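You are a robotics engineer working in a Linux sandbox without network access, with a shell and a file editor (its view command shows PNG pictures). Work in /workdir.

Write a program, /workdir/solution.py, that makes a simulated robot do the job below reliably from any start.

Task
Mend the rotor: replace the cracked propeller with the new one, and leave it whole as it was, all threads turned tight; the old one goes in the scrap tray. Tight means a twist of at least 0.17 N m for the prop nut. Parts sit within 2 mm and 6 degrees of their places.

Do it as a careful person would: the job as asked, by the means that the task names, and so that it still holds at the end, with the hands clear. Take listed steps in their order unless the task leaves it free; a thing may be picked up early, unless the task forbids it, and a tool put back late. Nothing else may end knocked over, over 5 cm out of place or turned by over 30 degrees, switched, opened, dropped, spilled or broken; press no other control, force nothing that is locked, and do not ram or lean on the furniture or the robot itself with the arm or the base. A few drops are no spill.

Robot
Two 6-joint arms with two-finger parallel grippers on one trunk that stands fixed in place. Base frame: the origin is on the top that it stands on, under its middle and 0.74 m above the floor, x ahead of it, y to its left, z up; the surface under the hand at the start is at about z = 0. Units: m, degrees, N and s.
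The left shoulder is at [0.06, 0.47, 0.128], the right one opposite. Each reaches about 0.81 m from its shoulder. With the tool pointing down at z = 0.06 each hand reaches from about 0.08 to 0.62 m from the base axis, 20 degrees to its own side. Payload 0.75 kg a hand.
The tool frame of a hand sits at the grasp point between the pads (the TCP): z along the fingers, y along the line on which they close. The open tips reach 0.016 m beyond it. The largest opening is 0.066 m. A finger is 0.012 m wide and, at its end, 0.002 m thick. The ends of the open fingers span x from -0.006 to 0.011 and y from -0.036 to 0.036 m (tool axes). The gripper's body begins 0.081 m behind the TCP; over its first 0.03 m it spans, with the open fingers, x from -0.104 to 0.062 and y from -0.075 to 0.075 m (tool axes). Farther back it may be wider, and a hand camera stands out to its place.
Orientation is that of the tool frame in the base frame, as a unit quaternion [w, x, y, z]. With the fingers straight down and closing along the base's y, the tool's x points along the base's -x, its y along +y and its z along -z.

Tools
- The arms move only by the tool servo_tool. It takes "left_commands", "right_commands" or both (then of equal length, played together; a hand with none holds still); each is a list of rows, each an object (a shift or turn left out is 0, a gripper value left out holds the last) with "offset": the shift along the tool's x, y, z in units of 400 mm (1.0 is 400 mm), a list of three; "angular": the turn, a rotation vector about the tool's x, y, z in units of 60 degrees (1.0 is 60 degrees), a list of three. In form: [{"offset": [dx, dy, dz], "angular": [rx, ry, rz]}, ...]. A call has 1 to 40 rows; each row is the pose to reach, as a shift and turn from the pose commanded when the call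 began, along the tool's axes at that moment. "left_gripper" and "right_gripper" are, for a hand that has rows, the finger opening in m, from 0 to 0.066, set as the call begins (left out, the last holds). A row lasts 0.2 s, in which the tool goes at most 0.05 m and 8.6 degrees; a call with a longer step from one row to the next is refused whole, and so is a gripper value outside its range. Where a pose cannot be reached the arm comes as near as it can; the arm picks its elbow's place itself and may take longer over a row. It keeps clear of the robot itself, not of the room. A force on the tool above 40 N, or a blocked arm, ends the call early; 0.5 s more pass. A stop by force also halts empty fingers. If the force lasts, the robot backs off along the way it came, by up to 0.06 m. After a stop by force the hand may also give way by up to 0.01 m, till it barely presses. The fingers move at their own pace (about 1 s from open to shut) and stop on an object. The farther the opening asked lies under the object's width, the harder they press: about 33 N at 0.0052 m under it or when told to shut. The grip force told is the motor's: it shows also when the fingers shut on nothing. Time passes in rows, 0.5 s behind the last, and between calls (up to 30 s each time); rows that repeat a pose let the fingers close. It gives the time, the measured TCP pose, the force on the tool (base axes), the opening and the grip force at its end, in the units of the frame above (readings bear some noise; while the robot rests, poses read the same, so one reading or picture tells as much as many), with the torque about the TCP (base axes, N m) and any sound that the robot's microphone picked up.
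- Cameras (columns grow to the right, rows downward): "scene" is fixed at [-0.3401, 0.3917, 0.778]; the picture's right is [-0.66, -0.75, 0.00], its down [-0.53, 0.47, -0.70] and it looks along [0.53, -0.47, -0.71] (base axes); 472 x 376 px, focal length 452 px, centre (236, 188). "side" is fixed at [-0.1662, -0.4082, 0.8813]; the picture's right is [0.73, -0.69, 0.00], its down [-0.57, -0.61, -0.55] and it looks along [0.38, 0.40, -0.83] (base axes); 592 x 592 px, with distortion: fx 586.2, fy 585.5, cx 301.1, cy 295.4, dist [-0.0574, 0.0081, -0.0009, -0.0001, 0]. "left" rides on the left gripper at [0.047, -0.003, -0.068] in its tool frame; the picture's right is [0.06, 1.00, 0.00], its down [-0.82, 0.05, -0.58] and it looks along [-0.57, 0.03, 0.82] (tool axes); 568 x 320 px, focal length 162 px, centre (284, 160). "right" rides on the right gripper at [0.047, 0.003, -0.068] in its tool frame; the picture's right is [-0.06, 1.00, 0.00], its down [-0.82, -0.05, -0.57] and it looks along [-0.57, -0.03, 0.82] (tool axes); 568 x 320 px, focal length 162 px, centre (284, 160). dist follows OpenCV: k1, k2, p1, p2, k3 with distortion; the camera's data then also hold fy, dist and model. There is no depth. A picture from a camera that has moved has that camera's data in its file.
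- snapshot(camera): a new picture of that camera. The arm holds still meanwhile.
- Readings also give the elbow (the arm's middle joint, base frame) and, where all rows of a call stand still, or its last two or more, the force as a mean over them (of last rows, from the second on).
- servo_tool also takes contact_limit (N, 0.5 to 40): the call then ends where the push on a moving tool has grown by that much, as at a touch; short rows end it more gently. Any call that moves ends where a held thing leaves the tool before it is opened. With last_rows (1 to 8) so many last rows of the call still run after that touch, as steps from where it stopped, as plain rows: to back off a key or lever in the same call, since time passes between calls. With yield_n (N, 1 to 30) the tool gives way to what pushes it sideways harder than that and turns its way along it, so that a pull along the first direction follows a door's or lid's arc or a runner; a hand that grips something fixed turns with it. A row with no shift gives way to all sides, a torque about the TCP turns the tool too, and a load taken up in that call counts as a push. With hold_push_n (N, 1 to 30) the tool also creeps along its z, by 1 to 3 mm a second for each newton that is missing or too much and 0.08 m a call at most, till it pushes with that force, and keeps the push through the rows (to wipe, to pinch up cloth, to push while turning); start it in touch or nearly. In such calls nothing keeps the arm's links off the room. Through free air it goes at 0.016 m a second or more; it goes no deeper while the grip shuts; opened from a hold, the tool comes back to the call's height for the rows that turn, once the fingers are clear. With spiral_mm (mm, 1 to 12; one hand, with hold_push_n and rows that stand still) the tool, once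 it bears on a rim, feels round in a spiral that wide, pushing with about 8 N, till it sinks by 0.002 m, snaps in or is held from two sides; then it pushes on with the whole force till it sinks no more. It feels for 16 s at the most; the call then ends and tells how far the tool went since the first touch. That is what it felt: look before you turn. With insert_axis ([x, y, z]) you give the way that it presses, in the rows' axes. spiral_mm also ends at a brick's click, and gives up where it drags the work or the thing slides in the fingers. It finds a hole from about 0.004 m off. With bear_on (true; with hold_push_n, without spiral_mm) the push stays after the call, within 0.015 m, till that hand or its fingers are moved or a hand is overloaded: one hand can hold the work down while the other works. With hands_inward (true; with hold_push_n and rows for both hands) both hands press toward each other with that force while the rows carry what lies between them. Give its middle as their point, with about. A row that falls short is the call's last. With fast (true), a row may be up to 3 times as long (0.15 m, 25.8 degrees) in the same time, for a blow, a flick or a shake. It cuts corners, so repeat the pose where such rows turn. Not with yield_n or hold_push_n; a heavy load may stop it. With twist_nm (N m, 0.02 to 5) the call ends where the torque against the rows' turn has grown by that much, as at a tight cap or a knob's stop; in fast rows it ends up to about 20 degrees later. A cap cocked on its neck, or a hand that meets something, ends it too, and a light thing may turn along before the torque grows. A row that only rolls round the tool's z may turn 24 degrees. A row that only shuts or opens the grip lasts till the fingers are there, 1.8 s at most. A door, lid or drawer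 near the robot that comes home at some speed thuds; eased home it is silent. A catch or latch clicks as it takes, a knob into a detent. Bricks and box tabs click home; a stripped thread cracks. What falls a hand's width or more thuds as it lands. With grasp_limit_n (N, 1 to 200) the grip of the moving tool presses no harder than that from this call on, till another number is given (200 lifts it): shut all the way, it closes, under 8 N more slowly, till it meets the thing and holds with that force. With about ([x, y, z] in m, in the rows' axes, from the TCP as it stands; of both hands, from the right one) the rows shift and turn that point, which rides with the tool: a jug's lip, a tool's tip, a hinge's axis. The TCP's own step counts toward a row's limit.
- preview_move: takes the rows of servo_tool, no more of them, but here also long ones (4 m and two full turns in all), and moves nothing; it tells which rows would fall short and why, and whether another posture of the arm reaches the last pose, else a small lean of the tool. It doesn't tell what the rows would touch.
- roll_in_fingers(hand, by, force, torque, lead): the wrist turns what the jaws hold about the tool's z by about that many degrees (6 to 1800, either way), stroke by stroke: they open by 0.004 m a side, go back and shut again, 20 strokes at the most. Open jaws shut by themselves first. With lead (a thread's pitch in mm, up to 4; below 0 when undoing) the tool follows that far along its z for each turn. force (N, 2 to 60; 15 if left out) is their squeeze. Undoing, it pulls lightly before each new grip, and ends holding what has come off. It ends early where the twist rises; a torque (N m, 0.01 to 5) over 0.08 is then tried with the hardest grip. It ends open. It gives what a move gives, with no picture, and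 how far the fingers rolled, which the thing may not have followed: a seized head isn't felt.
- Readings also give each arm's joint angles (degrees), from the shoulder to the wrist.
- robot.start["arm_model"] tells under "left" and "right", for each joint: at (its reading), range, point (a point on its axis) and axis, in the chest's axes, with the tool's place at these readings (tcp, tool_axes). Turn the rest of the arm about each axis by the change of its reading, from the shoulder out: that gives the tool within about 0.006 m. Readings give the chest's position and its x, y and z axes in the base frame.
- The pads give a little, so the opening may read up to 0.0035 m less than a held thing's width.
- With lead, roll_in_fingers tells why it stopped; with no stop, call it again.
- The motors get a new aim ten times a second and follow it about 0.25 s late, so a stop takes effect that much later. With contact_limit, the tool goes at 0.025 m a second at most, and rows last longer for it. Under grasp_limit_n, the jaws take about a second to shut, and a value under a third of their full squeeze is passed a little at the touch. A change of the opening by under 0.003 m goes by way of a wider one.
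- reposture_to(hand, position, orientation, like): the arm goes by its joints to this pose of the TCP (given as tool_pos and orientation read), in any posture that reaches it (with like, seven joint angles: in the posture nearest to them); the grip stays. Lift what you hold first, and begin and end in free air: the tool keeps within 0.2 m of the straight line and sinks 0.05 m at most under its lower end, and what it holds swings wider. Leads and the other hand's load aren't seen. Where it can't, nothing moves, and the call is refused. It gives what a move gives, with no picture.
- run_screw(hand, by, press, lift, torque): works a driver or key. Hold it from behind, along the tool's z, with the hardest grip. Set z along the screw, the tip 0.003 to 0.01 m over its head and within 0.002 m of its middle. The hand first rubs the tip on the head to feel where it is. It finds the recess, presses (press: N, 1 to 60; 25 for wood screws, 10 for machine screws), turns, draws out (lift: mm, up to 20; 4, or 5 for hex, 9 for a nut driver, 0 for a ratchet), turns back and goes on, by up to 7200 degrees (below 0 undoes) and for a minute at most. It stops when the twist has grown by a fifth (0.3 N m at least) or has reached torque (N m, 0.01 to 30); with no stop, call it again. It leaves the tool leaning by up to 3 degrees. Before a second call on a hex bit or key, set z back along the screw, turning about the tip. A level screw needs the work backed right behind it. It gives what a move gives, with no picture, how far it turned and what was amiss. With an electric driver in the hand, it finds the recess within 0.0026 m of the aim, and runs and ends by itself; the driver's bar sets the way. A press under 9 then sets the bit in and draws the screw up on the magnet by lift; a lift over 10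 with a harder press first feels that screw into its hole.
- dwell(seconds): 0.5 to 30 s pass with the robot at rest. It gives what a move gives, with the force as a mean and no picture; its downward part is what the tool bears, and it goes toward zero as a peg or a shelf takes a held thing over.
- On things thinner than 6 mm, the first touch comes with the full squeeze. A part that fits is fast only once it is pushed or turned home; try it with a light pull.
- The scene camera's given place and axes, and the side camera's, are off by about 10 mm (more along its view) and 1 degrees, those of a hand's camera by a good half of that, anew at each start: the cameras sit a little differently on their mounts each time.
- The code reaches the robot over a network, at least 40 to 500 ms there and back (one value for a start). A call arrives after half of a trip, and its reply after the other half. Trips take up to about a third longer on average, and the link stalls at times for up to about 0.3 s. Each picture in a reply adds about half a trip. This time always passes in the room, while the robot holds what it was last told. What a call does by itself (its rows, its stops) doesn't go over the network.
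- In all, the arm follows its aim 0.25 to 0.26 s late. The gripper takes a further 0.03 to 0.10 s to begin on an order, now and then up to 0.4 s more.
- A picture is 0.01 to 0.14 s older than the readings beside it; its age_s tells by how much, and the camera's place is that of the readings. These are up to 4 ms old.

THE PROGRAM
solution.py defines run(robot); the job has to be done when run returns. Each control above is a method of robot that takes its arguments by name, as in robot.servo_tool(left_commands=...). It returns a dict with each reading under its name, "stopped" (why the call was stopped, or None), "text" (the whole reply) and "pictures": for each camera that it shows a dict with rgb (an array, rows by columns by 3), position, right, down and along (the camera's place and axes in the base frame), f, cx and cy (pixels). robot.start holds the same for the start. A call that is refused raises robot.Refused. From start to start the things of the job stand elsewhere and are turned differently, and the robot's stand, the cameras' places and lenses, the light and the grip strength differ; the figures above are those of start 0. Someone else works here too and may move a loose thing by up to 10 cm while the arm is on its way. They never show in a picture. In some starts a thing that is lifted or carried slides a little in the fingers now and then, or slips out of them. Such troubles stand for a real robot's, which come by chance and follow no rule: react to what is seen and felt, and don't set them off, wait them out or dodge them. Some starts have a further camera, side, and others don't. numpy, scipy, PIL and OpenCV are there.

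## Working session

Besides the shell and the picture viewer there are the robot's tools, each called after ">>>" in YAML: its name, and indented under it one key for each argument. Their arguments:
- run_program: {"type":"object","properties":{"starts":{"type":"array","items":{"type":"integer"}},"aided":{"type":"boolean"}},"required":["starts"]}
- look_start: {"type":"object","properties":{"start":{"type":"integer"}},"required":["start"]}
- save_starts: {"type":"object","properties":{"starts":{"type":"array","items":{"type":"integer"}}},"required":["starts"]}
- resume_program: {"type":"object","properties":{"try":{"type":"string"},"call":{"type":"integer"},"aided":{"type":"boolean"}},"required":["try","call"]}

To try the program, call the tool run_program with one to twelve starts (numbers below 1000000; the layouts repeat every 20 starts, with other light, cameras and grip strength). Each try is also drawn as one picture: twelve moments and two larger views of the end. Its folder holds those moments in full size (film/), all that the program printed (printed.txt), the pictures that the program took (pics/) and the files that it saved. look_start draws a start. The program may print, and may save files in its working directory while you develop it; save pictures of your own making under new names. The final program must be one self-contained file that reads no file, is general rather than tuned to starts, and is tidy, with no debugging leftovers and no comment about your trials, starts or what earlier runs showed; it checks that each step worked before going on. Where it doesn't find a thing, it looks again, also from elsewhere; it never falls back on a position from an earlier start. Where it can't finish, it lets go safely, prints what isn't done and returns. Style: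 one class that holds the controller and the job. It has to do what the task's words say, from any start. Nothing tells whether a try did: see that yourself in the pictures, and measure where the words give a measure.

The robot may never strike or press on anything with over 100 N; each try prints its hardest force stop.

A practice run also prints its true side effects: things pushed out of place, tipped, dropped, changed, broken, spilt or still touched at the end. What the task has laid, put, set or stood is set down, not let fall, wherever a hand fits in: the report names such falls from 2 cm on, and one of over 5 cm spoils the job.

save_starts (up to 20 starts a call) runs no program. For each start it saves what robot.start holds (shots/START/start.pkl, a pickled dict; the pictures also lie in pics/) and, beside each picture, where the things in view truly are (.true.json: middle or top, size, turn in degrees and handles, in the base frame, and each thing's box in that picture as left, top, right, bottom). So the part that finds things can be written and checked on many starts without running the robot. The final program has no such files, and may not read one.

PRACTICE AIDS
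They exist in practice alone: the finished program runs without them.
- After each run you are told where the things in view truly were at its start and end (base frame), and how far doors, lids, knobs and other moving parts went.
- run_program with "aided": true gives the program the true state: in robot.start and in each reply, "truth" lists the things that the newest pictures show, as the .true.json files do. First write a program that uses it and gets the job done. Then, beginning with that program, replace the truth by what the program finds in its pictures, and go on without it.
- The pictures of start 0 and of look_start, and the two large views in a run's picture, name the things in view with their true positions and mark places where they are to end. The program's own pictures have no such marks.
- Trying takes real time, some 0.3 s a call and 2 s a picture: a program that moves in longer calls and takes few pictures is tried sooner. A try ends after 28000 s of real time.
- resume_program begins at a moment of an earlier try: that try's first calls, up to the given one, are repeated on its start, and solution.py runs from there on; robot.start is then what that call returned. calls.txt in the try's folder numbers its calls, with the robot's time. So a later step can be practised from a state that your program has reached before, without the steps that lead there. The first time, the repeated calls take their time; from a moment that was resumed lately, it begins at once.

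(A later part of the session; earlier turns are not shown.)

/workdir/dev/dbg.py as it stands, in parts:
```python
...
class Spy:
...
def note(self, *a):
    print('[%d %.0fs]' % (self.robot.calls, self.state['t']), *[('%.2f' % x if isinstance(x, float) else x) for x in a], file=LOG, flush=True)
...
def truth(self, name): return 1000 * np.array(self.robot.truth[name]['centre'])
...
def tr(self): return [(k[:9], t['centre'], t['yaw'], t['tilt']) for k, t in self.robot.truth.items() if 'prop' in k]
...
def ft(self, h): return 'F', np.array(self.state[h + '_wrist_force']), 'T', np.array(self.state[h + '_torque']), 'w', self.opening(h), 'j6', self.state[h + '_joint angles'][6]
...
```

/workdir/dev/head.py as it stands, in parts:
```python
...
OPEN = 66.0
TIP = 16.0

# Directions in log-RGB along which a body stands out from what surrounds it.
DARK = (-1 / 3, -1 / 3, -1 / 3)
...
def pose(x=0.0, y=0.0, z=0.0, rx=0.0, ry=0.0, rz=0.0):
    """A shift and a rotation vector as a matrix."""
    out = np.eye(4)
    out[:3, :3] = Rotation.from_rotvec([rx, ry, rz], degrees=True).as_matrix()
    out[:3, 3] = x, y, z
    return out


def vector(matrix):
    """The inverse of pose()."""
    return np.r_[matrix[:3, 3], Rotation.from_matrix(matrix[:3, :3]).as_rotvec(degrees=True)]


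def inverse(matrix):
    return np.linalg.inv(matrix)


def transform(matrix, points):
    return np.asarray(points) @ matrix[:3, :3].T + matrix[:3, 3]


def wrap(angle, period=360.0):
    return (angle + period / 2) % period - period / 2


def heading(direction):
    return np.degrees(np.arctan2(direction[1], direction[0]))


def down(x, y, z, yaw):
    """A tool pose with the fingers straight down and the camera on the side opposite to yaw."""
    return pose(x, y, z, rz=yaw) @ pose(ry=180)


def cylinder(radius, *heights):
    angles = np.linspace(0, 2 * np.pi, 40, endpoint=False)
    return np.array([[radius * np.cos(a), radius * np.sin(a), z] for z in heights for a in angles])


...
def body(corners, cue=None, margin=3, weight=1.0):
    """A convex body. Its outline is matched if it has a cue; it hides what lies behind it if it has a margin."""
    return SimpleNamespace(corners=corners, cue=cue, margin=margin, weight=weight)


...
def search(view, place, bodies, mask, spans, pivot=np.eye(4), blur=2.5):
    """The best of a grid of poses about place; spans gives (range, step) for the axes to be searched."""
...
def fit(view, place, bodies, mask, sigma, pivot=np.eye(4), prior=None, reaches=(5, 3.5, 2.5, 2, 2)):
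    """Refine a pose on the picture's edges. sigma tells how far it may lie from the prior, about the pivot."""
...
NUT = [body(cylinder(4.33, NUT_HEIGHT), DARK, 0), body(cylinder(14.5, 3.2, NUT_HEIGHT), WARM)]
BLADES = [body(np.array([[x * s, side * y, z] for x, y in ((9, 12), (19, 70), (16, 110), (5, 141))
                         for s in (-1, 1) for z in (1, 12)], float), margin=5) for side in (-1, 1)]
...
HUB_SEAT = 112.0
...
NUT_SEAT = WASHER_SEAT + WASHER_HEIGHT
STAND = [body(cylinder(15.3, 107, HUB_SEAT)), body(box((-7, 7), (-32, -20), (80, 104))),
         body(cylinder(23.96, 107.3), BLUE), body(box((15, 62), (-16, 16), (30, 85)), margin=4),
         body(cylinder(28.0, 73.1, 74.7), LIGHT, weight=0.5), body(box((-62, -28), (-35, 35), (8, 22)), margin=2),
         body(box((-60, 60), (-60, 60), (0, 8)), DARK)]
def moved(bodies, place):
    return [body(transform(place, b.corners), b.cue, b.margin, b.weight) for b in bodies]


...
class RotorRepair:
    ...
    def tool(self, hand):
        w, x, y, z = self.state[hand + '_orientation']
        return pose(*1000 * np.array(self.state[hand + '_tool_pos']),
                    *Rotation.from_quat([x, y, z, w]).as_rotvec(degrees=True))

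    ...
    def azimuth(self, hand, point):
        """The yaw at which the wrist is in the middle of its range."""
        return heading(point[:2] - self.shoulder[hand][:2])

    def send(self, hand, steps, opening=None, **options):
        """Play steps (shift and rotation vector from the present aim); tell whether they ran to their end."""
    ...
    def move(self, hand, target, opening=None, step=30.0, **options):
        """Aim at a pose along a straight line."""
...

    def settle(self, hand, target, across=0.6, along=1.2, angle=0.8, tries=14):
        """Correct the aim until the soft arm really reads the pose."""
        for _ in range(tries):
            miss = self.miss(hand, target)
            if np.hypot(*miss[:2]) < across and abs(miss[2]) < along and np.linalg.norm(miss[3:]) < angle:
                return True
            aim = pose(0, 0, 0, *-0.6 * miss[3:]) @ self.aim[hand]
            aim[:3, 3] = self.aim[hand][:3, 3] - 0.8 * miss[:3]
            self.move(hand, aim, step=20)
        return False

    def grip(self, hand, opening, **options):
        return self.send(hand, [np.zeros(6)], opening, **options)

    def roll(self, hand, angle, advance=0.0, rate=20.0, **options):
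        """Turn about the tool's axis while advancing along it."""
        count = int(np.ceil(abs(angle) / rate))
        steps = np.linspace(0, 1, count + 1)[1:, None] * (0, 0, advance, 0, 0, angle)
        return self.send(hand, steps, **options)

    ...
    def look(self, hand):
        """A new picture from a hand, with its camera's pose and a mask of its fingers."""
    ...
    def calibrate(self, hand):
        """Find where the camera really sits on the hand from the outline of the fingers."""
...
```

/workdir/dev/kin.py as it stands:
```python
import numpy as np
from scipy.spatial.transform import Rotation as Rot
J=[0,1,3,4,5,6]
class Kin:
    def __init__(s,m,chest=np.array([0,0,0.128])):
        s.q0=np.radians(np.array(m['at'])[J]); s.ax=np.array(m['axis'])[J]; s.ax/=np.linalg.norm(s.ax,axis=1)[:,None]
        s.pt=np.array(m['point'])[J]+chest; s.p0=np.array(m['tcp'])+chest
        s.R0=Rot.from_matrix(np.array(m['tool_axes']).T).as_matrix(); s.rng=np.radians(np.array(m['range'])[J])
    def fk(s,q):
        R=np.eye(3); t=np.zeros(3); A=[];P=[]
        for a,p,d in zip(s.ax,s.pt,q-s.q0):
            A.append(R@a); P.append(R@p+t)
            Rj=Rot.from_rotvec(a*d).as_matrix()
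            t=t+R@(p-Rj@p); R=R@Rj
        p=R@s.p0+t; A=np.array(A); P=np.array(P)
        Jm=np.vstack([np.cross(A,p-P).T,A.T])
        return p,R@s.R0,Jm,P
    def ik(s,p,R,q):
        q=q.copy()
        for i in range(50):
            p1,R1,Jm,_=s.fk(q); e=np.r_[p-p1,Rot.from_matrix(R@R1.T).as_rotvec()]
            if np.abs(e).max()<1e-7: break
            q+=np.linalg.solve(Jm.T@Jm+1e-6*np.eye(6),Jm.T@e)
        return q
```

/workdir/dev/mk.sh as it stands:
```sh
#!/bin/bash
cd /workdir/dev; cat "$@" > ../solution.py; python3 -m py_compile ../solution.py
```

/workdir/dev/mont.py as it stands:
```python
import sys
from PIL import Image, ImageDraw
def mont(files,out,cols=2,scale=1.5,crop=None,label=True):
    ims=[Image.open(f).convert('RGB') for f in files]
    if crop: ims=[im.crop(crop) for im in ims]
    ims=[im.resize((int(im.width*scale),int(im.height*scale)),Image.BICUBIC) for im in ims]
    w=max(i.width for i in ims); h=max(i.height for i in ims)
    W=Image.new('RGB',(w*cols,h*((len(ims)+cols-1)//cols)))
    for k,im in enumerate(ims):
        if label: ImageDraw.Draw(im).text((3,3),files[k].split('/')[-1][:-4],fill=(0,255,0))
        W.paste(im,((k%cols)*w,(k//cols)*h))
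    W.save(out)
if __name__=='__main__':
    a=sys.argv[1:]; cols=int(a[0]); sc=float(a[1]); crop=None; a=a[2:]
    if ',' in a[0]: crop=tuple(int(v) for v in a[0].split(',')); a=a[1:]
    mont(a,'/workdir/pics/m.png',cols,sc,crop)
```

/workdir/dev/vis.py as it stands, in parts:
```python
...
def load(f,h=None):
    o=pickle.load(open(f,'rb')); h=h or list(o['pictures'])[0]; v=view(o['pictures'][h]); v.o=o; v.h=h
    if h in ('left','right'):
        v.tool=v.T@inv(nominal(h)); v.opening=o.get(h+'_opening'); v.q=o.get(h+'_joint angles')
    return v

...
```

```bash
cd /workdir; cat > dev/a4.py <<'EOF'
import pickle,sys,numpy as np; sys.path.insert(0,'dev')
from kin import *
np.set_printoptions(precision=1,suppress=True,linewidth=200)
K=Kin(pickle.load(open('shots/0/start.pkl','rb'))['arm_model']['left'])
for n,a,t,q,F,A,T in pickle.load(open(sys.argv[1],'rb')):
    q=np.radians(np.array(q)[J]); c=K.ik(A[:3,3]/1000,A[:3,:3],q); m=K.ik(T[:3,3]/1000,T[:3,:3],q)
    print(n,a,t,'q',' '.join('%.2f'%v for v in np.degrees(m)[[0,1,2,4]]),'lag',' '.join('%.2f'%v for v in np.degrees(m-c)[[0,1,2,4]]),F[2])
EOF
python3 dev/a4.py runs/010_start0/rec.pkl
```

```text
start [  0.   0. -20.] [  1.8   1.4 -28.8] q 72.98 28.16 49.04 103.97 lag -0.10 1.08 -0.05 0.09 5.5
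zero [  0.  -0. -20.] [  1.7   1.4 -29.6] q 73.02 28.14 49.24 103.87 lag -0.06 1.05 0.14 -0.01 5.9
zero [  0.  -0. -20.] [  1.5   1.3 -29.6] q 73.03 28.10 49.30 103.84 lag -0.05 1.02 0.21 -0.03 4.3
zero [  0.  -0. -20.] [  1.4   1.2 -29.6] q 73.04 28.06 49.36 103.82 lag -0.04 0.98 0.27 -0.06 3.8
zero [ -0.  -0. -20.] [  1.3   1.3 -29.5] q 73.03 28.04 49.38 103.82 lag -0.04 0.96 0.28 -0.05 4.1
down1 [ -0.  -0. -21.] [  1.4   1.2 -29.8] q 73.00 27.98 49.53 103.66 lag -0.08 0.97 0.13 0.02 3.4
down1 [ -0.  -0. -22.] [  2.    1.4 -30.2] q 73.01 28.03 49.53 103.52 lag -0.07 1.09 -0.18 0.13 5.9
down1 [ -0.  -0. -23.] [  1.8   0.7 -31.4] q 73.06 27.98 49.84 103.34 lag -0.02 1.11 -0.19 0.20 4.4
down1 [ -0.  -0. -24.] [  2.    0.5 -31.4] q 73.11 27.96 49.87 103.24 lag 0.03 1.16 -0.46 0.33 4.1
down1 [ -0.  -0. -25.] [  2.4   0.4 -32.4] q 73.12 27.85 50.25 102.81 lag 0.04 1.11 -0.39 0.14 5.2
down1 [ -0.  -0. -26.] [  2.3   0.3 -34.9] q 73.11 27.92 50.63 102.62 lag 0.03 1.25 -0.31 0.19 4.5
down1 [ -0.  -0. -27.] [  2.5   0.2 -37.6] q 73.16 27.88 51.22 102.14 lag 0.08 1.27 -0.01 -0.06 6.5
down1 [ -0.  -0. -28.] [  2.2   0.3 -38.5] q 73.12 27.84 51.46 102.03 lag 0.04 1.29 -0.07 0.06 5.8
down1 [ -0.  -0. -29.] [  1.7   0.  -41.7] q 73.17 27.85 52.08 101.73 lag 0.10 1.36 0.26 -0.01 5.7
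down1 [ -0.  -0. -30.] [  1.9  -0.  -41.8] q 73.17 27.74 52.27 101.48 lag 0.09 1.31 0.16 -0.02 4.0
down1 [ -0.  -0. -31.] [  2.3   0.1 -41.9] q 73.14 27.71 52.34 101.28 lag 0.06 1.33 -0.06 0.01 4.9
down1 [ -0.  -0. -32.] [  2.2   0.2 -42.3] q 73.15 27.82 52.23 101.43 lag 0.07 1.50 -0.45 0.39 6.3
down1 [ -0.  -0. -33.] [  2.   -0.2 -45.6] q 73.16 27.69 53.08 100.80 lag 0.08 1.42 0.12 -0.01 5.2
down1 [ -0.  -0. -34.] [  2.2  -0.3 -46.9] q 73.17 27.69 53.34 100.55 lag 0.09 1.47 0.10 -0.04 5.7
down1 [ -0.  -0. -35.] [  1.5  -0.3 -48.5] q 73.22 27.48 54.00 100.17 lag 0.14 1.31 0.48 -0.19 4.5
down1 [ -0.  -0. -36.] [  1.3  -0.4 -48.4] q 73.22 27.45 54.03 100.17 lag 0.15 1.33 0.24 0.03 3.7
down1 [ -0.  -0. -37.] [  1.8  -0.5 -48.5] q 73.19 27.52 53.93 100.13 lag 0.11 1.45 -0.13 0.22 4.9
down1 [ -0.  -0. -38.] [  1.6  -0.5 -50. ] q 73.20 27.40 54.42 99.76 lag 0.12 1.38 0.09 0.07 5.9
down1 [ -0.  -0. -39.] [  1.5  -0.5 -50.2] q 73.19 27.37 54.51 99.70 lag 0.11 1.39 -0.09 0.23 3.6
down1 [ -0.  -0. -40.] [  2.2  -0.4 -50.8] q 73.21 27.28 54.77 99.28 lag 0.13 1.34 -0.09 0.04 4.5
down1 [ -0.  -0. -41.] [  2.2  -0.4 -50.7] q 73.21 27.28 54.74 99.30 lag 0.13 1.39 -0.38 0.28 4.0
down1 [ -0.  -0. -42.] [  2.6  -0.5 -51.3] q 73.24 27.28 54.86 99.10 lag 0.16 1.43 -0.53 0.29 5.1
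down1 [ -0.  -0. -43.] [  2.4  -0.4 -53.8] q 73.20 27.23 55.43 98.67 lag 0.13 1.42 -0.22 0.08 5.3
down1 [ -0.  -0. -44.] [  2.3  -0.5 -55.7] q 73.22 27.28 55.71 98.50 lag 0.14 1.51 -0.19 0.13 4.6
zero [ -0.  -0. -44.] [  2.2  -0.4 -55.6] q 73.22 27.26 55.73 98.50 lag 0.14 1.49 -0.17 0.13 4.5
zero [ -0.  -0. -44.] [  2.   -0.4 -55.6] q 73.21 27.21 55.81 98.47 lag 0.13 1.44 -0.09 0.10 4.0
zero [ -0.  -0. -44.] [  1.9  -0.4 -55.5] q 73.21 27.19 55.83 98.47 lag 0.13 1.41 -0.07 0.10 3.6
down3 [ -0.  -0. -47.] [  2.1  -0.3 -58.5] q 73.20 27.15 56.46 97.87 lag 0.13 1.49 -0.20 0.15 4.5
down3 [ -0.  -0. -50.] [  1.9  -0.3 -62.4] q 73.20 26.99 57.47 97.03 lag 0.12 1.43 0.07 -0.06 5.0
down3 [ -0.  -0. -53.] [  2.2  -0.3 -64.2] q 73.20 27.03 57.75 96.71 lag 0.12 1.56 -0.37 0.25 4.4
down3 [ -0.  -0. -56.] [  2.3  -0.2 -68.3] q 73.16 27.06 58.50 96.03 lag 0.08 1.67 -0.33 0.20 3.7
down3 [ -0.  -0. -59.] [  2.3  -0.1 -72. ] q 73.18 27.03 59.25 95.37 lag 0.10 1.72 -0.28 0.16 3.3
down3 [ -0.  -0. -62.] [  2.2  -0.1 -75.4] q 73.19 26.95 60.03 94.67 lag 0.11 1.70 -0.17 0.08 3.9
up2 [ -0.  -0. -60.] [  1.3  -0.3 -75. ] q 73.22 26.88 60.08 94.85 lag 0.14 1.58 0.33 -0.15 -4.7
up2 [ -0.  -0. -58.] [  0.7  -0.3 -74.6] q 73.20 26.83 60.08 94.99 lag 0.12 1.49 0.79 -0.42 -5.7
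up2 [ -0.  -0. -56.] [  0.7  -0.2 -71.5] q 73.21 26.78 59.57 95.46 lag 0.13 1.39 0.74 -0.36 -5.1
up2 [ -0.  -0. -54.] [  0.8  -0.5 -67.6] q 73.20 26.82 58.75 96.17 lag 0.12 1.38 0.39 -0.07 -4.7
up2 [ -0.  -0. -52.] [  0.4  -0.3 -67.2] q 73.20 26.87 58.59 96.43 lag 0.12 1.37 0.71 -0.23 -3.9
up2 [ -0.  -0. -50.] [ -0.   -0.5 -64.4] q 73.22 26.81 58.15 96.93 lag 0.14 1.25 0.75 -0.15 -5.5
up2 [ -0.  -0. -48.] [ -0.   -0.5 -62.4] q 73.21 26.72 57.92 97.10 lag 0.13 1.09 1.01 -0.41 -5.6
up2 [ -0.  -0. -46.] [  1.   -0.3 -56.7] q 73.19 26.76 56.75 97.82 lag 0.11 1.06 0.34 -0.12 -5.4
up2 [ -0.  -0. -44.] [  0.7  -0.5 -53.2] q 73.21 26.65 56.26 98.26 lag 0.13 0.88 0.35 -0.11 -5.3
up2 [ -0.  -0. -42.] [  0.9  -0.4 -49.8] q 73.21 26.60 55.68 98.64 lag 0.13 0.75 0.29 -0.17 -6.2
up2 [ -0.  -0. -40.] [  1.1  -0.5 -45.1] q 73.22 26.68 54.65 99.43 lag 0.14 0.74 -0.22 0.19 -5.5
up2 [ -0.  -0. -38.] [  0.8  -0.5 -44.7] q 73.23 26.76 54.44 99.72 lag 0.15 0.73 0.10 0.03 -3.0
up2 [ -0.  -0. -36.] [ -0.2  -0.4 -43.2] q 73.22 26.71 54.24 100.14 lag 0.14 0.59 0.44 -0.00 -5.4
up2 [ -0.  -0. -34.] [  0.3  -0.5 -40.1] q 73.21 26.67 53.69 100.40 lag 0.14 0.45 0.45 -0.19 -5.6
up2 [ -0.  -0. -32.] [ -0.1  -0.5 -38.7] q 73.21 26.62 53.49 100.64 lag 0.13 0.30 0.81 -0.40 -6.0
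up2 [ -0.  -0. -30.] [ -0.4  -0.2 -35.1] q 73.17 26.59 52.86 101.15 lag 0.09 0.15 0.75 -0.35 -5.5
up2 [ -0.  -0. -28.] [ -0.5  -0.5 -32.3] q 73.20 26.71 52.10 101.78 lag 0.13 0.16 0.58 -0.19 -5.5
up2 [ -0.  -0. -26.] [ -0.7  -0.4 -30.7] q 73.19 26.72 51.78 102.10 lag 0.12 0.05 0.84 -0.34 -3.3
up2 [ -0.  -0. -24.] [ -1.1  -0.6 -28.5] q 73.22 26.75 51.31 102.54 lag 0.14 -0.06 0.98 -0.37 -6.8
up2 [ -0.  -0. -22.] [ -1.4  -0.6 -24.4] q 73.23 26.50 50.91 102.77 lag 0.15 -0.44 1.19 -0.62 -6.2
up2 [ -0.  -0. -20.] [ -0.9  -0.5 -18.1] q 73.22 26.68 49.38 103.71 lag 0.14 -0.40 0.29 -0.16 -7.3
up2 [ -0.  -0. -18.] [ -1.   -0.4 -16.7] q 73.22 26.75 48.98 104.04 lag 0.14 -0.48 0.53 -0.33 -6.1
down [ -0.  -0. -48.] [  2.2   0.2 -54.4] q 73.16 26.94 56.01 98.12 lag 0.08 1.31 -0.90 0.61 4.2
out [  0.7  -0.  -48. ] [  2.3   0.4 -55.9] q 73.12 26.91 56.34 97.82 lag 0.04 1.11 -0.27 0.20 3.4
out [  1.4  -0.  -48. ] [  2.3   0.4 -55.9] q 73.12 26.91 56.34 97.82 lag 0.04 0.92 0.03 0.08 -2.2
out [  2.1  -0.  -48. ] [  2.5   0.5 -55.6] q 73.10 26.81 56.45 97.65 lag 0.03 0.63 0.43 -0.20 -3.2
out [  2.8   0.  -48. ] [  2.4   0.7 -55.3] q 73.08 26.81 56.40 97.71 lag 0.00 0.45 0.68 -0.26 -5.1
out [  3.5   0.  -48. ] [  3.3   0.6 -53. ] q 73.08 26.82 55.93 97.84 lag 0.00 0.28 0.51 -0.24 -5.2
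out [  4.2   0.  -48. ] [  3.4   0.5 -52.8] q 73.11 26.77 55.97 97.76 lag 0.03 0.04 0.86 -0.44 -4.6
out [  4.9   0.  -48. ] [  3.9   0.6 -50.9] q 73.10 26.83 55.51 98.00 lag 0.02 -0.09 0.71 -0.32 -5.3
out [  5.6   0.  -48. ] [  4.9   0.5 -46.9] q 73.11 26.84 54.72 98.37 lag 0.03 -0.27 0.22 -0.07 -5.4
out [  6.3   0.  -48. ] [  5.    0.5 -46.7] q 73.08 26.81 54.73 98.32 lag -0.00 -0.49 0.54 -0.24 -5.0
out [  7.   0. -48.] [  5.1   0.3 -45.9] q 73.10 26.89 54.45 98.52 lag 0.02 -0.60 0.58 -0.16 -5.2
in [  6.3   0.  -48. ] [  5.2   0.3 -45.7] q 73.10 26.92 54.35 98.58 lag 0.02 -0.37 0.17 0.02 -2.4
in [  5.6   0.  -48. ] [  5.3   0.3 -45.8] q 73.10 26.95 54.34 98.58 lag 0.02 -0.16 -0.16 0.14 0.8
in [  4.9   0.  -48. ] [  5.4   0.  -45.9] q 73.13 26.98 54.31 98.58 lag 0.05 0.06 -0.50 0.26 5.5
in [  4.2   0.  -48. ] [  5.    0.  -47.1] q 73.17 26.88 54.69 98.35 lag 0.09 0.15 -0.42 0.15 2.3
in [  3.5   0.  -48. ] [  4.7  -0.2 -48.2] q 73.17 26.97 54.75 98.45 lag 0.09 0.43 -0.66 0.37 4.7
in [  2.8   0.  -48. ] [  4.1  -0.1 -51.6] q 73.14 26.92 55.50 98.02 lag 0.07 0.56 -0.22 0.05 4.2
in [  2.1  -0.  -48. ] [  4.   -0.1 -51.9] q 73.14 26.89 55.61 97.93 lag 0.06 0.71 -0.41 0.08 4.5
in [  1.4  -0.  -48. ] [  3.4  -0.1 -53.7] q 73.17 26.98 55.81 97.96 lag 0.09 0.99 -0.51 0.23 3.9
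in [  0.7  -0.  -48. ] [  3.   -0.3 -54.9] q 73.20 26.99 56.03 97.90 lag 0.12 1.18 -0.58 0.28 5.0
in [ -0.  -0. -48.] [  2.5  -0.  -56.3] q 73.18 26.95 56.37 97.76 lag 0.10 1.32 -0.54 0.25 4.0
in [ -0.7  -0.  -48. ] [  2.2  -0.3 -57. ] q 73.20 26.85 56.66 97.57 lag 0.13 1.41 -0.55 0.17 4.5
in [ -1.4  -0.  -48. ] [  1.3  -0.3 -60. ] q 73.20 26.89 57.17 97.42 lag 0.12 1.63 -0.32 0.14 4.5
in [ -2.1  -0.  -48. ] [  1.2  -0.3 -60. ] q 73.20 26.87 57.21 97.41 lag 0.12 1.78 -0.57 0.23 4.6
in [ -2.8  -0.  -48. ] [  0.3  -0.4 -62. ] q 73.22 26.73 57.82 97.10 lag 0.14 1.83 -0.25 0.03 5.4
in [ -3.5  -0.  -48. ] [ -1.   -0.2 -61.6] q 73.20 26.41 58.27 96.97 lag 0.12 1.68 -0.09 0.01 5.4
in [ -4.2  -0.  -48. ] [ -1.2  -0.3 -61.8] q 73.21 26.35 58.41 96.89 lag 0.13 1.80 -0.23 0.04 5.9
t+ [ -4.2   0.5 -48. ] [ -1.5  -0.3 -61.9] q 73.21 26.27 58.56 96.82 lag 0.19 1.72 -0.08 -0.03 3.1
t+ [ -4.2   1.  -48. ] [ -1.5  -0.3 -61.8] q 73.21 26.27 58.54 96.84 lag 0.25 1.72 -0.10 -0.01 2.0
t+ [ -4.2   1.5 -48. ] [ -1.6  -0.2 -61.6] q 73.19 26.11 58.76 96.62 lag 0.30 1.56 0.12 -0.23 -0.8
t+ [ -4.2   2.  -48. ] [ -1.7  -0.2 -61.3] q 73.19 26.09 58.73 96.67 lag 0.35 1.54 0.09 -0.18 0.9
t+ [ -4.2   2.5 -48. ] [ -1.5  -0.1 -61.2] q 73.17 26.16 58.60 96.73 lag 0.40 1.60 -0.04 -0.13 1.2
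t+ [ -4.2   3.  -48. ] [ -1.4   1.2 -60.9] q 73.03 26.18 58.51 96.80 lag 0.31 1.63 -0.13 -0.05 1.5
t+ [ -4.2   3.5 -48. ] [ -1.6   1.3 -60.7] q 73.01 26.14 58.53 96.82 lag 0.35 1.59 -0.11 -0.04 1.6
t+ [ -4.2   4.  -48. ] [ -1.6   1.6 -60.5] q 72.97 26.15 58.48 96.86 lag 0.37 1.59 -0.15 0.00 -3.9
t+ [ -4.2   4.5 -48. ] [ -1.8   2.9 -60.1] q 72.83 26.09 58.49 96.90 lag 0.29 1.54 -0.14 0.04 -1.3
t+ [ -4.2   5.  -48. ] [ -1.8   3.  -59.8] q 72.82 26.11 58.41 96.97 lag 0.34 1.55 -0.22 0.11 2.0
t+ [ -4.2   5.5 -48. ] [ -1.6   3.6 -59.8] q 72.73 26.02 58.55 96.76 lag 0.31 1.46 -0.07 -0.10 2.5
t+ [ -4.2   6.  -48. ] [ -2.1   4.9 -59.7] q 72.57 25.91 58.71 96.71 lag 0.22 1.35 0.08 -0.15 -0.6
t- [ -4.2   5.5 -48. ] [ -2.1   4.9 -59.5] q 72.57 25.92 58.66 96.75 lag 0.16 1.36 0.04 -0.11 3.4
t- [ -4.2   5.  -48. ] [ -2.2   4.9 -59.4] q 72.57 25.89 58.68 96.75 lag 0.09 1.34 0.05 -0.10 1.6
t- [ -4.2   4.5 -48. ] [ -2.2   5.  -59.2] q 72.57 25.87 58.67 96.78 lag 0.03 1.32 0.04 -0.08 0.1
t- [ -4.2   4.  -48. ] [ -2.3   4.7 -59. ] q 72.60 25.86 58.66 96.81 lag 0.00 1.30 0.03 -0.05 0.9
t- [ -4.2   3.5 -48. ] [ -2.4   4.6 -58.9] q 72.64 25.77 58.78 96.68 lag -0.02 1.22 0.15 -0.17 1.1
t- [ -4.2   3.  -48. ] [ -2.2   3.7 -58.4] q 72.74 25.82 58.61 96.81 lag 0.03 1.26 -0.03 -0.05 -1.7
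t- [ -4.2   2.5 -48. ] [ -2.4   3.  -58.2] q 72.82 25.77 58.65 96.82 lag 0.05 1.22 0.01 -0.04 -1.6
t- [ -4.2   2.  -48. ] [ -2.4   2.9 -57.9] q 72.80 25.73 58.65 96.79 lag -0.04 1.18 0.01 -0.07 -0.9
t- [ -4.2   1.5 -48. ] [ -2.5   2.  -57.8] q 72.91 25.69 58.69 96.78 lag 0.01 1.14 0.05 -0.07 -3.1
t- [ -4.2   1.  -48. ] [ -2.5   1.9 -57.5] q 72.92 25.69 58.63 96.84 lag -0.04 1.14 -0.00 -0.02 0.6
t- [ -4.2   0.5 -48. ] [ -2.2   0.9 -57.4] q 73.04 25.78 58.48 96.91 lag 0.02 1.22 -0.16 0.05 0.9
t- [ -4.2  -0.  -48. ] [ -2.3   0.8 -57.3] q 73.05 25.77 58.47 96.92 lag -0.03 1.22 -0.17 0.07 0.0
t- [ -4.2  -0.5 -48. ] [ -2.2   0.1 -57.2] q 73.16 25.72 58.53 96.82 lag 0.02 1.17 -0.11 -0.03 1.1
t- [ -4.2  -1.  -48. ] [ -2.5  -0.6 -57. ] q 73.25 25.64 58.62 96.81 lag 0.05 1.09 -0.02 -0.04 -2.0
```

```bash
cd /workdir; python3 - <<'EOF'
s=open('dev/head.py').read()
a=s.index('    def settle('); b=s.index('    def grip(')
s=s[:a]+'''    def eased(self, hand, target, limit=1.2):
        """The target, pitched a little about its TCP so that the shoulder, which sticks most, can stay put."""
        wrist, goal = (transform(p, (0, 0, -WRIST)) for p in (self.tool(hand), target))
        forearm = wrist - 1000 * np.array(self.state[hand + '_elbow'])
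        axis = pose(rz=self.azimuth(hand, target[:3, 3]))[:3, 1]
        lever = forearm @ np.cross(axis, goal - target[:3, 3])
        pitch = np.degrees(forearm @ (wrist - goal) * lever / (lever ** 2 + 1e8))
        out = pose(0, 0, 0, *axis * np.clip(pitch, -limit, limit)) @ target
        out[:3, 3] = target[:3, 3]
        return out

    def settle(self, hand, target, across=0.6, along=1.2, angle=1.0, tries=16):
        """Correct the aim until the soft arm really reads the pose."""
        trace = []
        for _ in range(tries):
            miss = self.miss(hand, self.eased(hand, target))
            trace.append('%.1f/%.1f/%.1f' % (np.hypot(*miss[:2]), miss[2], np.linalg.norm(miss[3:])))
            if np.hypot(*miss[:2]) < across and abs(miss[2]) < along and np.linalg.norm(miss[3:]) < angle:
                self.note('settle', hand, *trace)
                return True
            aim = pose(0, 0, 0, *-0.7 * miss[3:]) @ self.aim[hand]
            aim[:3, 3] = self.aim[hand][:3, 3] - 0.7 * miss[:3]
            self.move(hand, aim, step=20)
        self.note('UNSETTLED', hand, *trace)
        return False

    def press(self, hand, force, seconds, **options):
        """Creep along the fingers until the tool pushes with a force."""
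        return self.send(hand, [np.zeros(6)] * int(seconds * 5), hold_push_n=force, **options)

'''+s[b:]
s=s.replace("TIP = 16.0\n","TIP = 16.0\nWRIST = 200.0\n")
open('dev/head.py','w').write(s)
EOF
cat > dev/e3.py <<'EOF'

def run(robot):
    j = RotorRepair(Spy(robot)); h = 'left'
    n = j.truth('prop nut')
    j.move('right', down(250, -360, 300, 0))
    j.move(h, down(330, 420, 160, 0) @ pose(ry=15)); j.calibrate(h)
    az = j.azimuth(h, n)
    j.move(h, down(250, 300, 250, 0), OPEN)
    j.move(h, down(n[0], n[1], 205, az))
    full = moved(NUT, pose(z=NUT_SEAT)) + [body(cylinder(15.3, 112, 134))] + moved(BLADES, pose(z=HUB_SEAT)) + STAND
    S = pose(n[0], n[1], 0); pv = pose(z=150)
    v = j.look(h)
    S = search(v, S, full[:2], v.mask, dict(x=(24, 1.5), y=(24, 1.5), z=(12, 6)))
    S = search(v, S, full, v.mask, dict(rx=(9, .75), ry=(9, .75), rz=(6, 3)), pv)
    r = fit(v, S, full, v.mask, (30, 30, 30, 6, 6, 6), pv); S = r.place; j.note('stand', vector(S @ pv), r.score)
    T = S @ down(0, 0, 175, az); j.move(h, pose(z=6) @ T); j.settle(h, T, 1, 2)
    v = j.look(h); r = fit(v, S, full, v.mask, (5, 5, 5, 2, 2, 2), pv); S = r.place; j.note('stand', vector(S @ pv), r.score)
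    j.stand[h] = S
    j.roll(h, 160)
    rel = lambda: vector(inverse(S) @ j.tool(h) @ pose(ry=180) @ pose(rz=-heading(-j.tool(h)[:3, 0])))[:5]
    for k in range(10):
        T = S @ down(0, 0, 153 + k * 1.11, az - 160)
        if k == 0: j.move(h, pose(z=7) @ T, 44)
        j.settle(h, T, 1, 1.6)
        j.grip(h, 0); j.roll(h, -320, -1.11); j.note('  turned', rel(), *j.ft(h))
        z0 = j.tool(h)[2, 3]; a = j.aim[h].copy()
        if k >= 6:
            j.move(h, pose(z=18) @ a, step=8); j.note('  pulled', rel(), *j.ft(h))
            if j.tool(h)[2, 3] - z0 > 5: break
            j.move(h, pose(z=-3) @ a, step=10)
        j.grip(h, 44); j.roll(h, 320)
    def tour(z, yaws=(0, 60, 120, -60, -120), off=(0, 0)):
        for y in yaws:
            j.move(h, S @ down(0, 0, z + 8, az + y) @ pose(*off)); j.note(j.look(h).name, 'tour', z, y)
    def park(x, y, z, yaw):
        j.move(h, pose(z=45) @ j.aim[h]); j.move(h, down(x, y, 220, yaw)); j.note(j.look(h).name)
        j.move(h, down(x, y, z + 30, yaw)); j.settle(h, down(x, y, z + 22, yaw), 3, 5, 2); j.note(j.look(h).name, j.tool(h)[:3, 3])
        j.press(h, 3, 3); j.note('pressed', j.tool(h)[:3, 3], j.robot.r and j.state['text'])
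        j.grip(h, 50); j.note('opened', j.tool(h)[:3, 3], *j.ft(h)); j.note(j.look(h).name, j.tr())
        j.aim[h] = j.tool(h); j.send(h, [np.array([0, 0, -25., 0, 0, 0]), np.array([0, 0, -50., 0, 0, 0])]); j.note('lifted', j.tool(h)[:3, 3], j.aim[h][:3, 3]); j.note(j.look(h).name, j.tr())
        j.move(h, down(x, y, 220, yaw), OPEN)
    park(330, 450, 20, 0)
    j.move(h, S @ down(0, 0, 210, az)); tour(165, (0, 90, -90))
    T = S @ down(0, 0, 143.5, az) @ pose(x=-3); j.move(h, pose(z=7) @ T, 44); j.settle(h, T); j.note(j.look(h).name)
    j.grip(h, 0); j.note('washer', rel(), *j.ft(h)); j.note(j.look(h).name)
    j.move(h, pose(z=45) @ j.aim[h], step=10); j.note(j.look(h).name, j.tr())
    park(400, 420, 19, 0)
    j.move(h, S @ down(0, 0, 210, az)); tour(160, (0, 90, -90))
    T = S @ down(0, 0, 130, -90) @ pose(x=-2); j.move(h, pose(z=30) @ T, 48); j.move(h, pose(z=7) @ T); j.settle(h, T); j.note(j.look(h).name)
    j.grip(h, 0); j.note('hub', rel(), *j.ft(h)); j.note(j.look(h).name)
    j.move(h, pose(z=60) @ j.aim[h], step=10); j.note(j.look(h).name, j.tr(), *j.ft(h))
    t = j.truth('scrap tray'); park(t[0], t[1], 22, 0)
    j.move(h, S @ down(0, 0, 210, az)); tour(165); tour(140, (0, 90, -90), (15, 0))
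    j.move(h, S @ down(0, 0, 210, az)); j.move(h, down(250, 360, 300, 0))
    h = 'right'; j.move(h, down(330, -420, 160, 0) @ pose(ry=15)); j.calibrate(h)
    p = j.truth('new propeller'); yaw = j.robot.truth['new propeller']['yaw']; az = j.azimuth(h, p); yaw = az + wrap(yaw - az, 180)
    for z, dy in ((250, 0), (150, 0), (90, 0), (55, 0), (55, 90), (90, 90), (150, 90)):
        j.move(h, down(p[0], p[1], z, az + wrap(yaw + dy - az, 180)), OPEN); j.note(j.look(h).name, z, dy)
EOF
dev/mk.sh head.py dbg.py e3.py
```

```text
(no output)
```

>>> run_program:
  starts: [0]
  aided: true

```text
start 0: the program ran to its end; ended at 290 s after 182 calls; force stops 20, the hardest at 59 N; side effects: none; picture: runs/011_start0/film.png
truly, at the start (base frame, m): new propeller middle [0.142, -0.246, 0.007], turned -161.0 degrees; prop washer middle [0.2, 0.01, 0.13], turned -90.0 degrees; prop nut middle [0.2, 0.01, 0.144], turned -90.0 degrees; cracked propeller middle [0.2, 0.01, 0.119], turned -90.0 degrees; scrap tray top [0.255, 0.26, 0.004], turned -90.0 degrees; leaflet middle [0.494, -0.093, 0.133], turned -84.0 degrees; scrap tray middle [0.255, 0.26, 0.014], turned -90.0 degrees; peg board middle [0.23, -0.23, 0.008], turned -90.0 degrees
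truly, at the end (base frame, m): new propeller middle [0.142, -0.246, 0.007], turned -161.0 degrees; prop washer middle [0.392, 0.424, 0.005], turned -19.0 degrees; prop nut middle [0.33, 0.453, 0.01], turned -109.0 degrees; cracked propeller middle [0.2, 0.01, 0.119], turned -88.0 degrees; scrap tray top [0.255, 0.26, 0.004], turned -90.0 degrees; peg board middle [0.23, -0.23, 0.008], turned -90.0 degrees; scrap tray middle [0.255, 0.26, 0.014], turned -90.0 degrees; leaflet middle [0.494, -0.093, 0.133], turned -84.0 degrees
```

```bash
cd /workdir; cut -c1-330 runs/011_start0/log.txt | grep -v '^right_\|^chest\|^left_elbow\|^left_joint'
```

```text
[4 7s] cal left [-5.57  1.3   9.92 -0.27  0.37 -0.02] 0.62
[6 9s] cal left [-5.57  1.48  9.78 -0.17  0.38 -0.03] 0.62
[9 15s] stand [195.96   4.51 149.6   -1.56   0.18   0.36] 0.91
[12 18s] settle left 3.7/9.1/0.6 1.8/2.3/0.3 0.6/1.7/0.3
[13 18s] stand [196.32   4.13 150.27  -1.64   0.13   0.27] 0.96
[17 24s] settle left 1.7/13.3/0.3 0.9/3.4/0.3 0.9/0.7/0.2
[19 29s]   turned [  0.17  -0.11 152.73  -0.39  -0.15] F [ 1.1 -5.   7.8] T [ 0.29 -0.07 -0.06] w 27.00 j6 160.00
[26 39s] settle left 0.9/-1.7/0.7 0.8/-1.9/0.2 0.8/-2.0/0.2 1.2/-1.9/0.3 1.1/-1.1/0.3 0.4/-0.6/0.2
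[28 44s]   turned [ -0.03   0.44 154.54  -0.06   0.  ] F [-3.5 12.2 -1.2] T [-0.17 -0.06 -0.01] w 27.80 j6 159.80
[34 53s] settle left 1.6/1.1/0.9 1.6/1.1/0.6 1.2/0.9/0.5 1.0/0.6/0.4 0.5/-1.6/0.2
[36 58s]   turned [  0.18   2.24 154.6    0.52   0.22] F [-0.9  2.8  0.7] T [-0.23 -0.11 -0.05] w 27.20 j6 159.90
[41 66s] settle left 2.2/-1.6/0.8 1.3/-1.5/0.4 1.1/-1.3/0.3 0.5/-0.7/0.1
[43 71s]   turned [  0.06   0.37 156.84   0.19   0.08] F [-1.8  7.4 -0.7] T [ 0.05  0.23 -0.05] w 27.00 j6 159.60
[47 79s] settle left 2.0/1.0/0.6 2.0/1.0/0.5 1.0/1.1/0.3
[49 84s]   turned [  0.06   0.11 159.14   0.36   0.24] F [-0.3  3.   2.4] T [ 0.    0.17 -0.04] w 27.70 j6 159.50
[51 89s] settle left 0.2/0.1/0.6
[53 94s]   turned [  0.16  -0.21 159.63   0.11   0.17] F [ 1.4 -1.7  1.1] T [ 0.04  0.19 -0.04] w 27.40 j6 159.20
[55 99s] settle left 0.6/-1.3/0.2
[57 104s]   turned [ -0.14   0.6  159.35   0.6    0.15] F [-0.6  1.4  0.5] T [ 0.   -0.05 -0.04] w 27.50 j6 159.30
[58 106s]   pulled [ -0.37   1.13 172.47   0.85   0.38] F [-1.   6.9 -4.3] T [-0.18 -0.1   0.02] w 27.50 j6 160.00
[61 111s] v005
[63 114s] settle left 2.9/11.2/1.1 1.1/3.2/0.6
[64 114s] v006 [330.1 448.9  45.2]
[65 118s] pressed [330.7 448.7  28.6] t: 118.1
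left_tool_pos: [0.3307, 0.4487, 0.0286]
left_orientation: [0.008, -0.001, 1.0, -0.005]
left_wrist_force: [1.1, 0.0, 3.9]
left_mean force: [1.06, -0.23, 3.94]
left_torque: [-0.02, 0.22, 0.0]
left_opening: 0.0275
left_gripper_force: 32.7
left joints allow a turn about the tool's z of: [180.0, -170.0]
[66 120s] opened [330.6 448.8  28.5] F [ 0.1 -0.4  0.7] T [0.01 0.07 0.03] w 50.50 j6 3.70
[67 120s] v007 [('new prope', [0.142, -0.246, 0.007], -161.0, 3), ('prop wash', [0.2, 0.01, 0.13], -90.0, 0), ('prop nut', [0.33, 0.453, 0.01], -109.0, 0), ('cracked p', [0.2, 0.01, 0.119], -90.0, 0)]
[68 122s] lifted [323.4 449.6  65.4] [329.8  449.2   78.49]
[69 122s] v008 [('new prope', [0.142, -0.246, 0.007], -161.0, 3), ('prop wash', [0.2, 0.01, 0.13], -90.0, 0), ('prop nut', [0.33, 0.453, 0.01], -109.0, 0), ('cracked p', [0.2, 0.01, 0.119], -90.0, 0)]
[73 129s] v009 tour 165 0
[75 132s] v010 tour 165 90
[78 139s] v011 tour 165 -90
[82 145s] settle left 2.8/2.6/0.8 0.8/0.5/0.2 0.7/0.0/0.3 0.1/-0.6/0.2
[83 145s] v012
[84 147s] washer [  0.98  -3.11 142.14   0.06   0.04] F [-2.5  5.5  1.2] T [ 0.   -0.02  0.01] w 30.10 j6 0.80
[85 147s] v013
[87 149s] v014 [('new prope', [0.142, -0.246, 0.007], -161.0, 3), ('prop wash', [0.199, 0.011, 0.171], -90.0, 1), ('prop nut', [0.33, 0.453, 0.01], -109.0, 0), ('cracked p', [0.2, 0.01, 0.119], -90.0, 0)]
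[90 155s] v015
[92 158s] settle left 1.2/8.4/1.3 0.2/1.5/0.3
[93 158s] v016 [400.2 420.1  42.5]
[94 162s] pressed [399.5 420.2  24.2] t: 162.2
left_tool_pos: [0.3995, 0.4202, 0.0242]
left_orientation: [0.008, 0.001, 1.0, -0.001]
left_wrist_force: [2.3, -1.5, 2.8]
left_mean force: [1.53, -0.56, 3.49]
left_torque: [0.08, 0.2, -0.01]
left_opening: 0.0301
left_gripper_force: 33.4
left joints allow a turn about the tool's z of: [180.0, -160.0]
[95 163s] opened [399.1 420.5  23.3] F [-0.5  0.8  3.2] T [-0.02  0.   -0.01] w 50.00 j6 8.10
[96 163s] v017 [('new prope', [0.142, -0.246, 0.007], -161.0, 3), ('prop wash', [0.392, 0.424, 0.005], -19.0, 0), ('prop nut', [0.33, 0.453, 0.01], -109.0, 0), ('cracked p', [0.2, 0.01, 0.119], -90.0, 0)]
[97 165s] lifted [392.3 421.3  56.9] [398.4 420.6  73.3]
[98 165s] v018 [('new prope', [0.142, -0.246, 0.007], -161.0, 3), ('prop wash', [0.392, 0.424, 0.005], -19.0, 0), ('prop nut', [0.33, 0.453, 0.01], -109.0, 0), ('cracked p', [0.2, 0.01, 0.119], -90.0, 0)]
[102 172s] v019 tour 160 0
[104 176s] v020 tour 160 90
[107 182s] v021 tour 160 -90
[110 187s] settle left 1.1/5.6/0.4 0.3/0.2/0.1
[111 187s] v022
[112 189s] hub [  0.32  -1.57 126.88   0.34   0.03] F [-0.3 -2.   5.1] T [ 0.19  0.02 -0.02] w 33.50 j6 -16.30
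[113 189s] v023
   [114] STOP stopped in row 6 (left hand): the force on the tool passed its limit at 48 N (the readings are from after the stop); the commanded pose is now the measured one
[115 191s] v024 [('new prope', [0.142, -0.246, 0.007], -161.0, 3), ('prop wash', [0.392, 0.424, 0.005], -19.0, 0), ('prop nut', [0.33, 0.453, 0.01], -109.0, 0), ('cracked p', [0.2, 0.01, 0.119], -90.0, 0)] F [ 2.7 -8.8  9. ] T [ 0.46  0.57 -0.04] w 33.50 j6 -16.50
   [116] STOP stopped in row 2 (left hand): the force on the tool passed its limit at 47 N (the readings are from after the stop); the commanded pose is now the measured one
   [117] STOP stopped in row 4 (left hand): the force on the tool passed its limit at 40 N (the readings are from after the stop); the commanded pose is now the measured one
[118 195s] v025
   [119] STOP stopped in row 3 (left hand): the force on the tool passed its limit at 44 N (the readings are from after the stop); the commanded pose is now the measured one
   [120] STOP stopped in row 4 (left hand): the force on the tool passed its limit at 58 N (the readings are from after the stop); the commanded pose is now the measured one
   [121] STOP stopped in row 3 (left hand): the force on the tool passed its limit at 48 N (the readings are from after the stop); the commanded pose is now the measured one
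   [122] STOP stopped in row 3 (left hand): the force on the tool passed its limit at 49 N (the readings are from after the stop); the commanded pose is now the measured one
   [123] STOP stopped in row 3 (left hand): the force on the tool passed its limit at 47 N (the readings are from after the stop); the commanded pose is now the measured one
   [124] STOP stopped in row 3 (left hand): the force on the tool passed its limit at 49 N (the readings are from after the stop); the commanded pose is now the measured one
   [125] STOP stopped in row 3 (left hand): the force on the tool passed its limit at 49 N (the readings are from after the stop); the commanded pose is now the measured one
   [126] STOP stopped in row 3 (left hand): the force on the tool passed its limit at 54 N (the readings are from after the stop); the commanded pose is now the measured one
   [127] STOP stopped in row 3 (left hand): the force on the tool passed its limit at 59 N (the readings are from after the stop); the commanded pose is now the measured one
   [128] STOP stopped in row 3 (left hand): the force on the tool passed its limit at 52 N (the readings are from after the stop); the commanded pose is now the measured one
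   [129] STOP stopped in row 3 (left hand): the force on the tool passed its limit at 58 N (the readings are from after the stop); the commanded pose is now the measured one
   [130] STOP stopped in row 3 (left hand): the force on the tool passed its limit at 45 N (the readings are from after the stop); the commanded pose is now the measured one
   [131] STOP stopped in row 3 (left hand): the force on the tool passed its limit at 46 N (the readings are from after the stop); the commanded pose is now the measured one
   [132] STOP stopped in row 3 (left hand): the force on the tool passed its limit at 45 N (the readings are from after the stop); the commanded pose is now the measured one
   [133] STOP stopped in row 3 (left hand): the force on the tool passed its limit at 46 N (the readings are from after the stop); the commanded pose is now the measured one
   [134] STOP stopped in row 3 (left hand): the force on the tool passed its limit at 59 N (the readings are from after the stop); the commanded pose is now the measured one
   [135] STOP stopped in row 4 (left hand): the force on the tool passed its limit at 46 N (the readings are from after the stop); the commanded pose is now the measured one
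[135 218s] UNSETTLED left 226.1/84.7/71.1 223.6/84.6/67.3 222.9/84.3/66.3 222.2/83.8/65.3 221.2/83.9/64.4 220.8/84.0/63.8 220.4/84.1/64.2 219.6/83.8/63.3 219.1/84.0/63.8 217.6/83.1/61.3 217.9/83.9/63.0 217.7/83.2/63.0 217.5/83.2/63.6 217.5/83.1/63.9 217.4/83.1/64.1 217.0/83.0/63.9
[136 218s] v026 [197.5  50.3 127.4]
[137 222s] pressed [197.5  50.  126.8] t: 222.1
left_tool_pos: [0.1975, 0.05, 0.1268]
left_orientation: [0.154, 0.491, 0.842, -0.166]
left_wrist_force: [-1.4, 8.1, 7.4]
left_mean force: [-1.39, 7.39, 5.41]
left_torque: [0.39, -0.17, -0.59]
left_opening: 0.028
left_gripper_force: 32.5
left joints allow a turn about the tool's z of: [180.0, -160.0]
stops so far: 20, the hardest at 59 N
[138 223s] opened [197.5  48.4 125.7] F [-1.6  2.8  1.2] T [ 0.15 -0.04 -0.04] w 50.20 j6 9.00
[139 223s] v027 [('new prope', [0.142, -0.246, 0.007], -161.0, 3), ('prop wash', [0.392, 0.424, 0.005], -19.0, 0), ('prop nut', [0.33, 0.453, 0.01], -109.0, 0), ('cracked p', [0.2, 0.01, 0.119], -89.0, 0)]
[140 225s] lifted [190.6  70.9 153.1] [192.82  69.99 170.56]
[141 225s] v028 [('new prope', [0.142, -0.246, 0.007], -161.0, 3), ('prop wash', [0.392, 0.424, 0.005], -19.0, 0), ('prop nut', [0.33, 0.453, 0.01], -109.0, 0), ('cracked p', [0.2, 0.01, 0.119], -89.0, 0)]
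[145 232s] v029 tour 165 0
[147 235s] v030 tour 165 60
[149 238s] v031 tour 165 120
[152 244s] v032 tour 165 -60
[154 247s] v033 tour 165 -120
[156 251s] v034 tour 140 0
[158 255s] v035 tour 140 90
[161 261s] v036 tour 140 -90
[166 271s] cal right [ 1.53 -0.94 -9.64 -0.14 -0.16  0.08] 0.63
[168 274s] cal right [ 1.57 -0.83 -9.7  -0.08 -0.21  0.09] 0.62
[170 278s] v039 250 0
[172 280s] v040 150 0
[174 281s] v041 90 0
[176 283s] v042 55 0
[178 286s] v043 55 90
[180 288s] v044 90 90
[182 289s] v045 150 90
```

```bash
cd /workdir; python3 dev/mont.py 4 2.6 204,40,364,260 runs/011_start0/v0{09,10,12,13,14,16,17,18,19,20,22,23}.png
```

```text
(no output)
```

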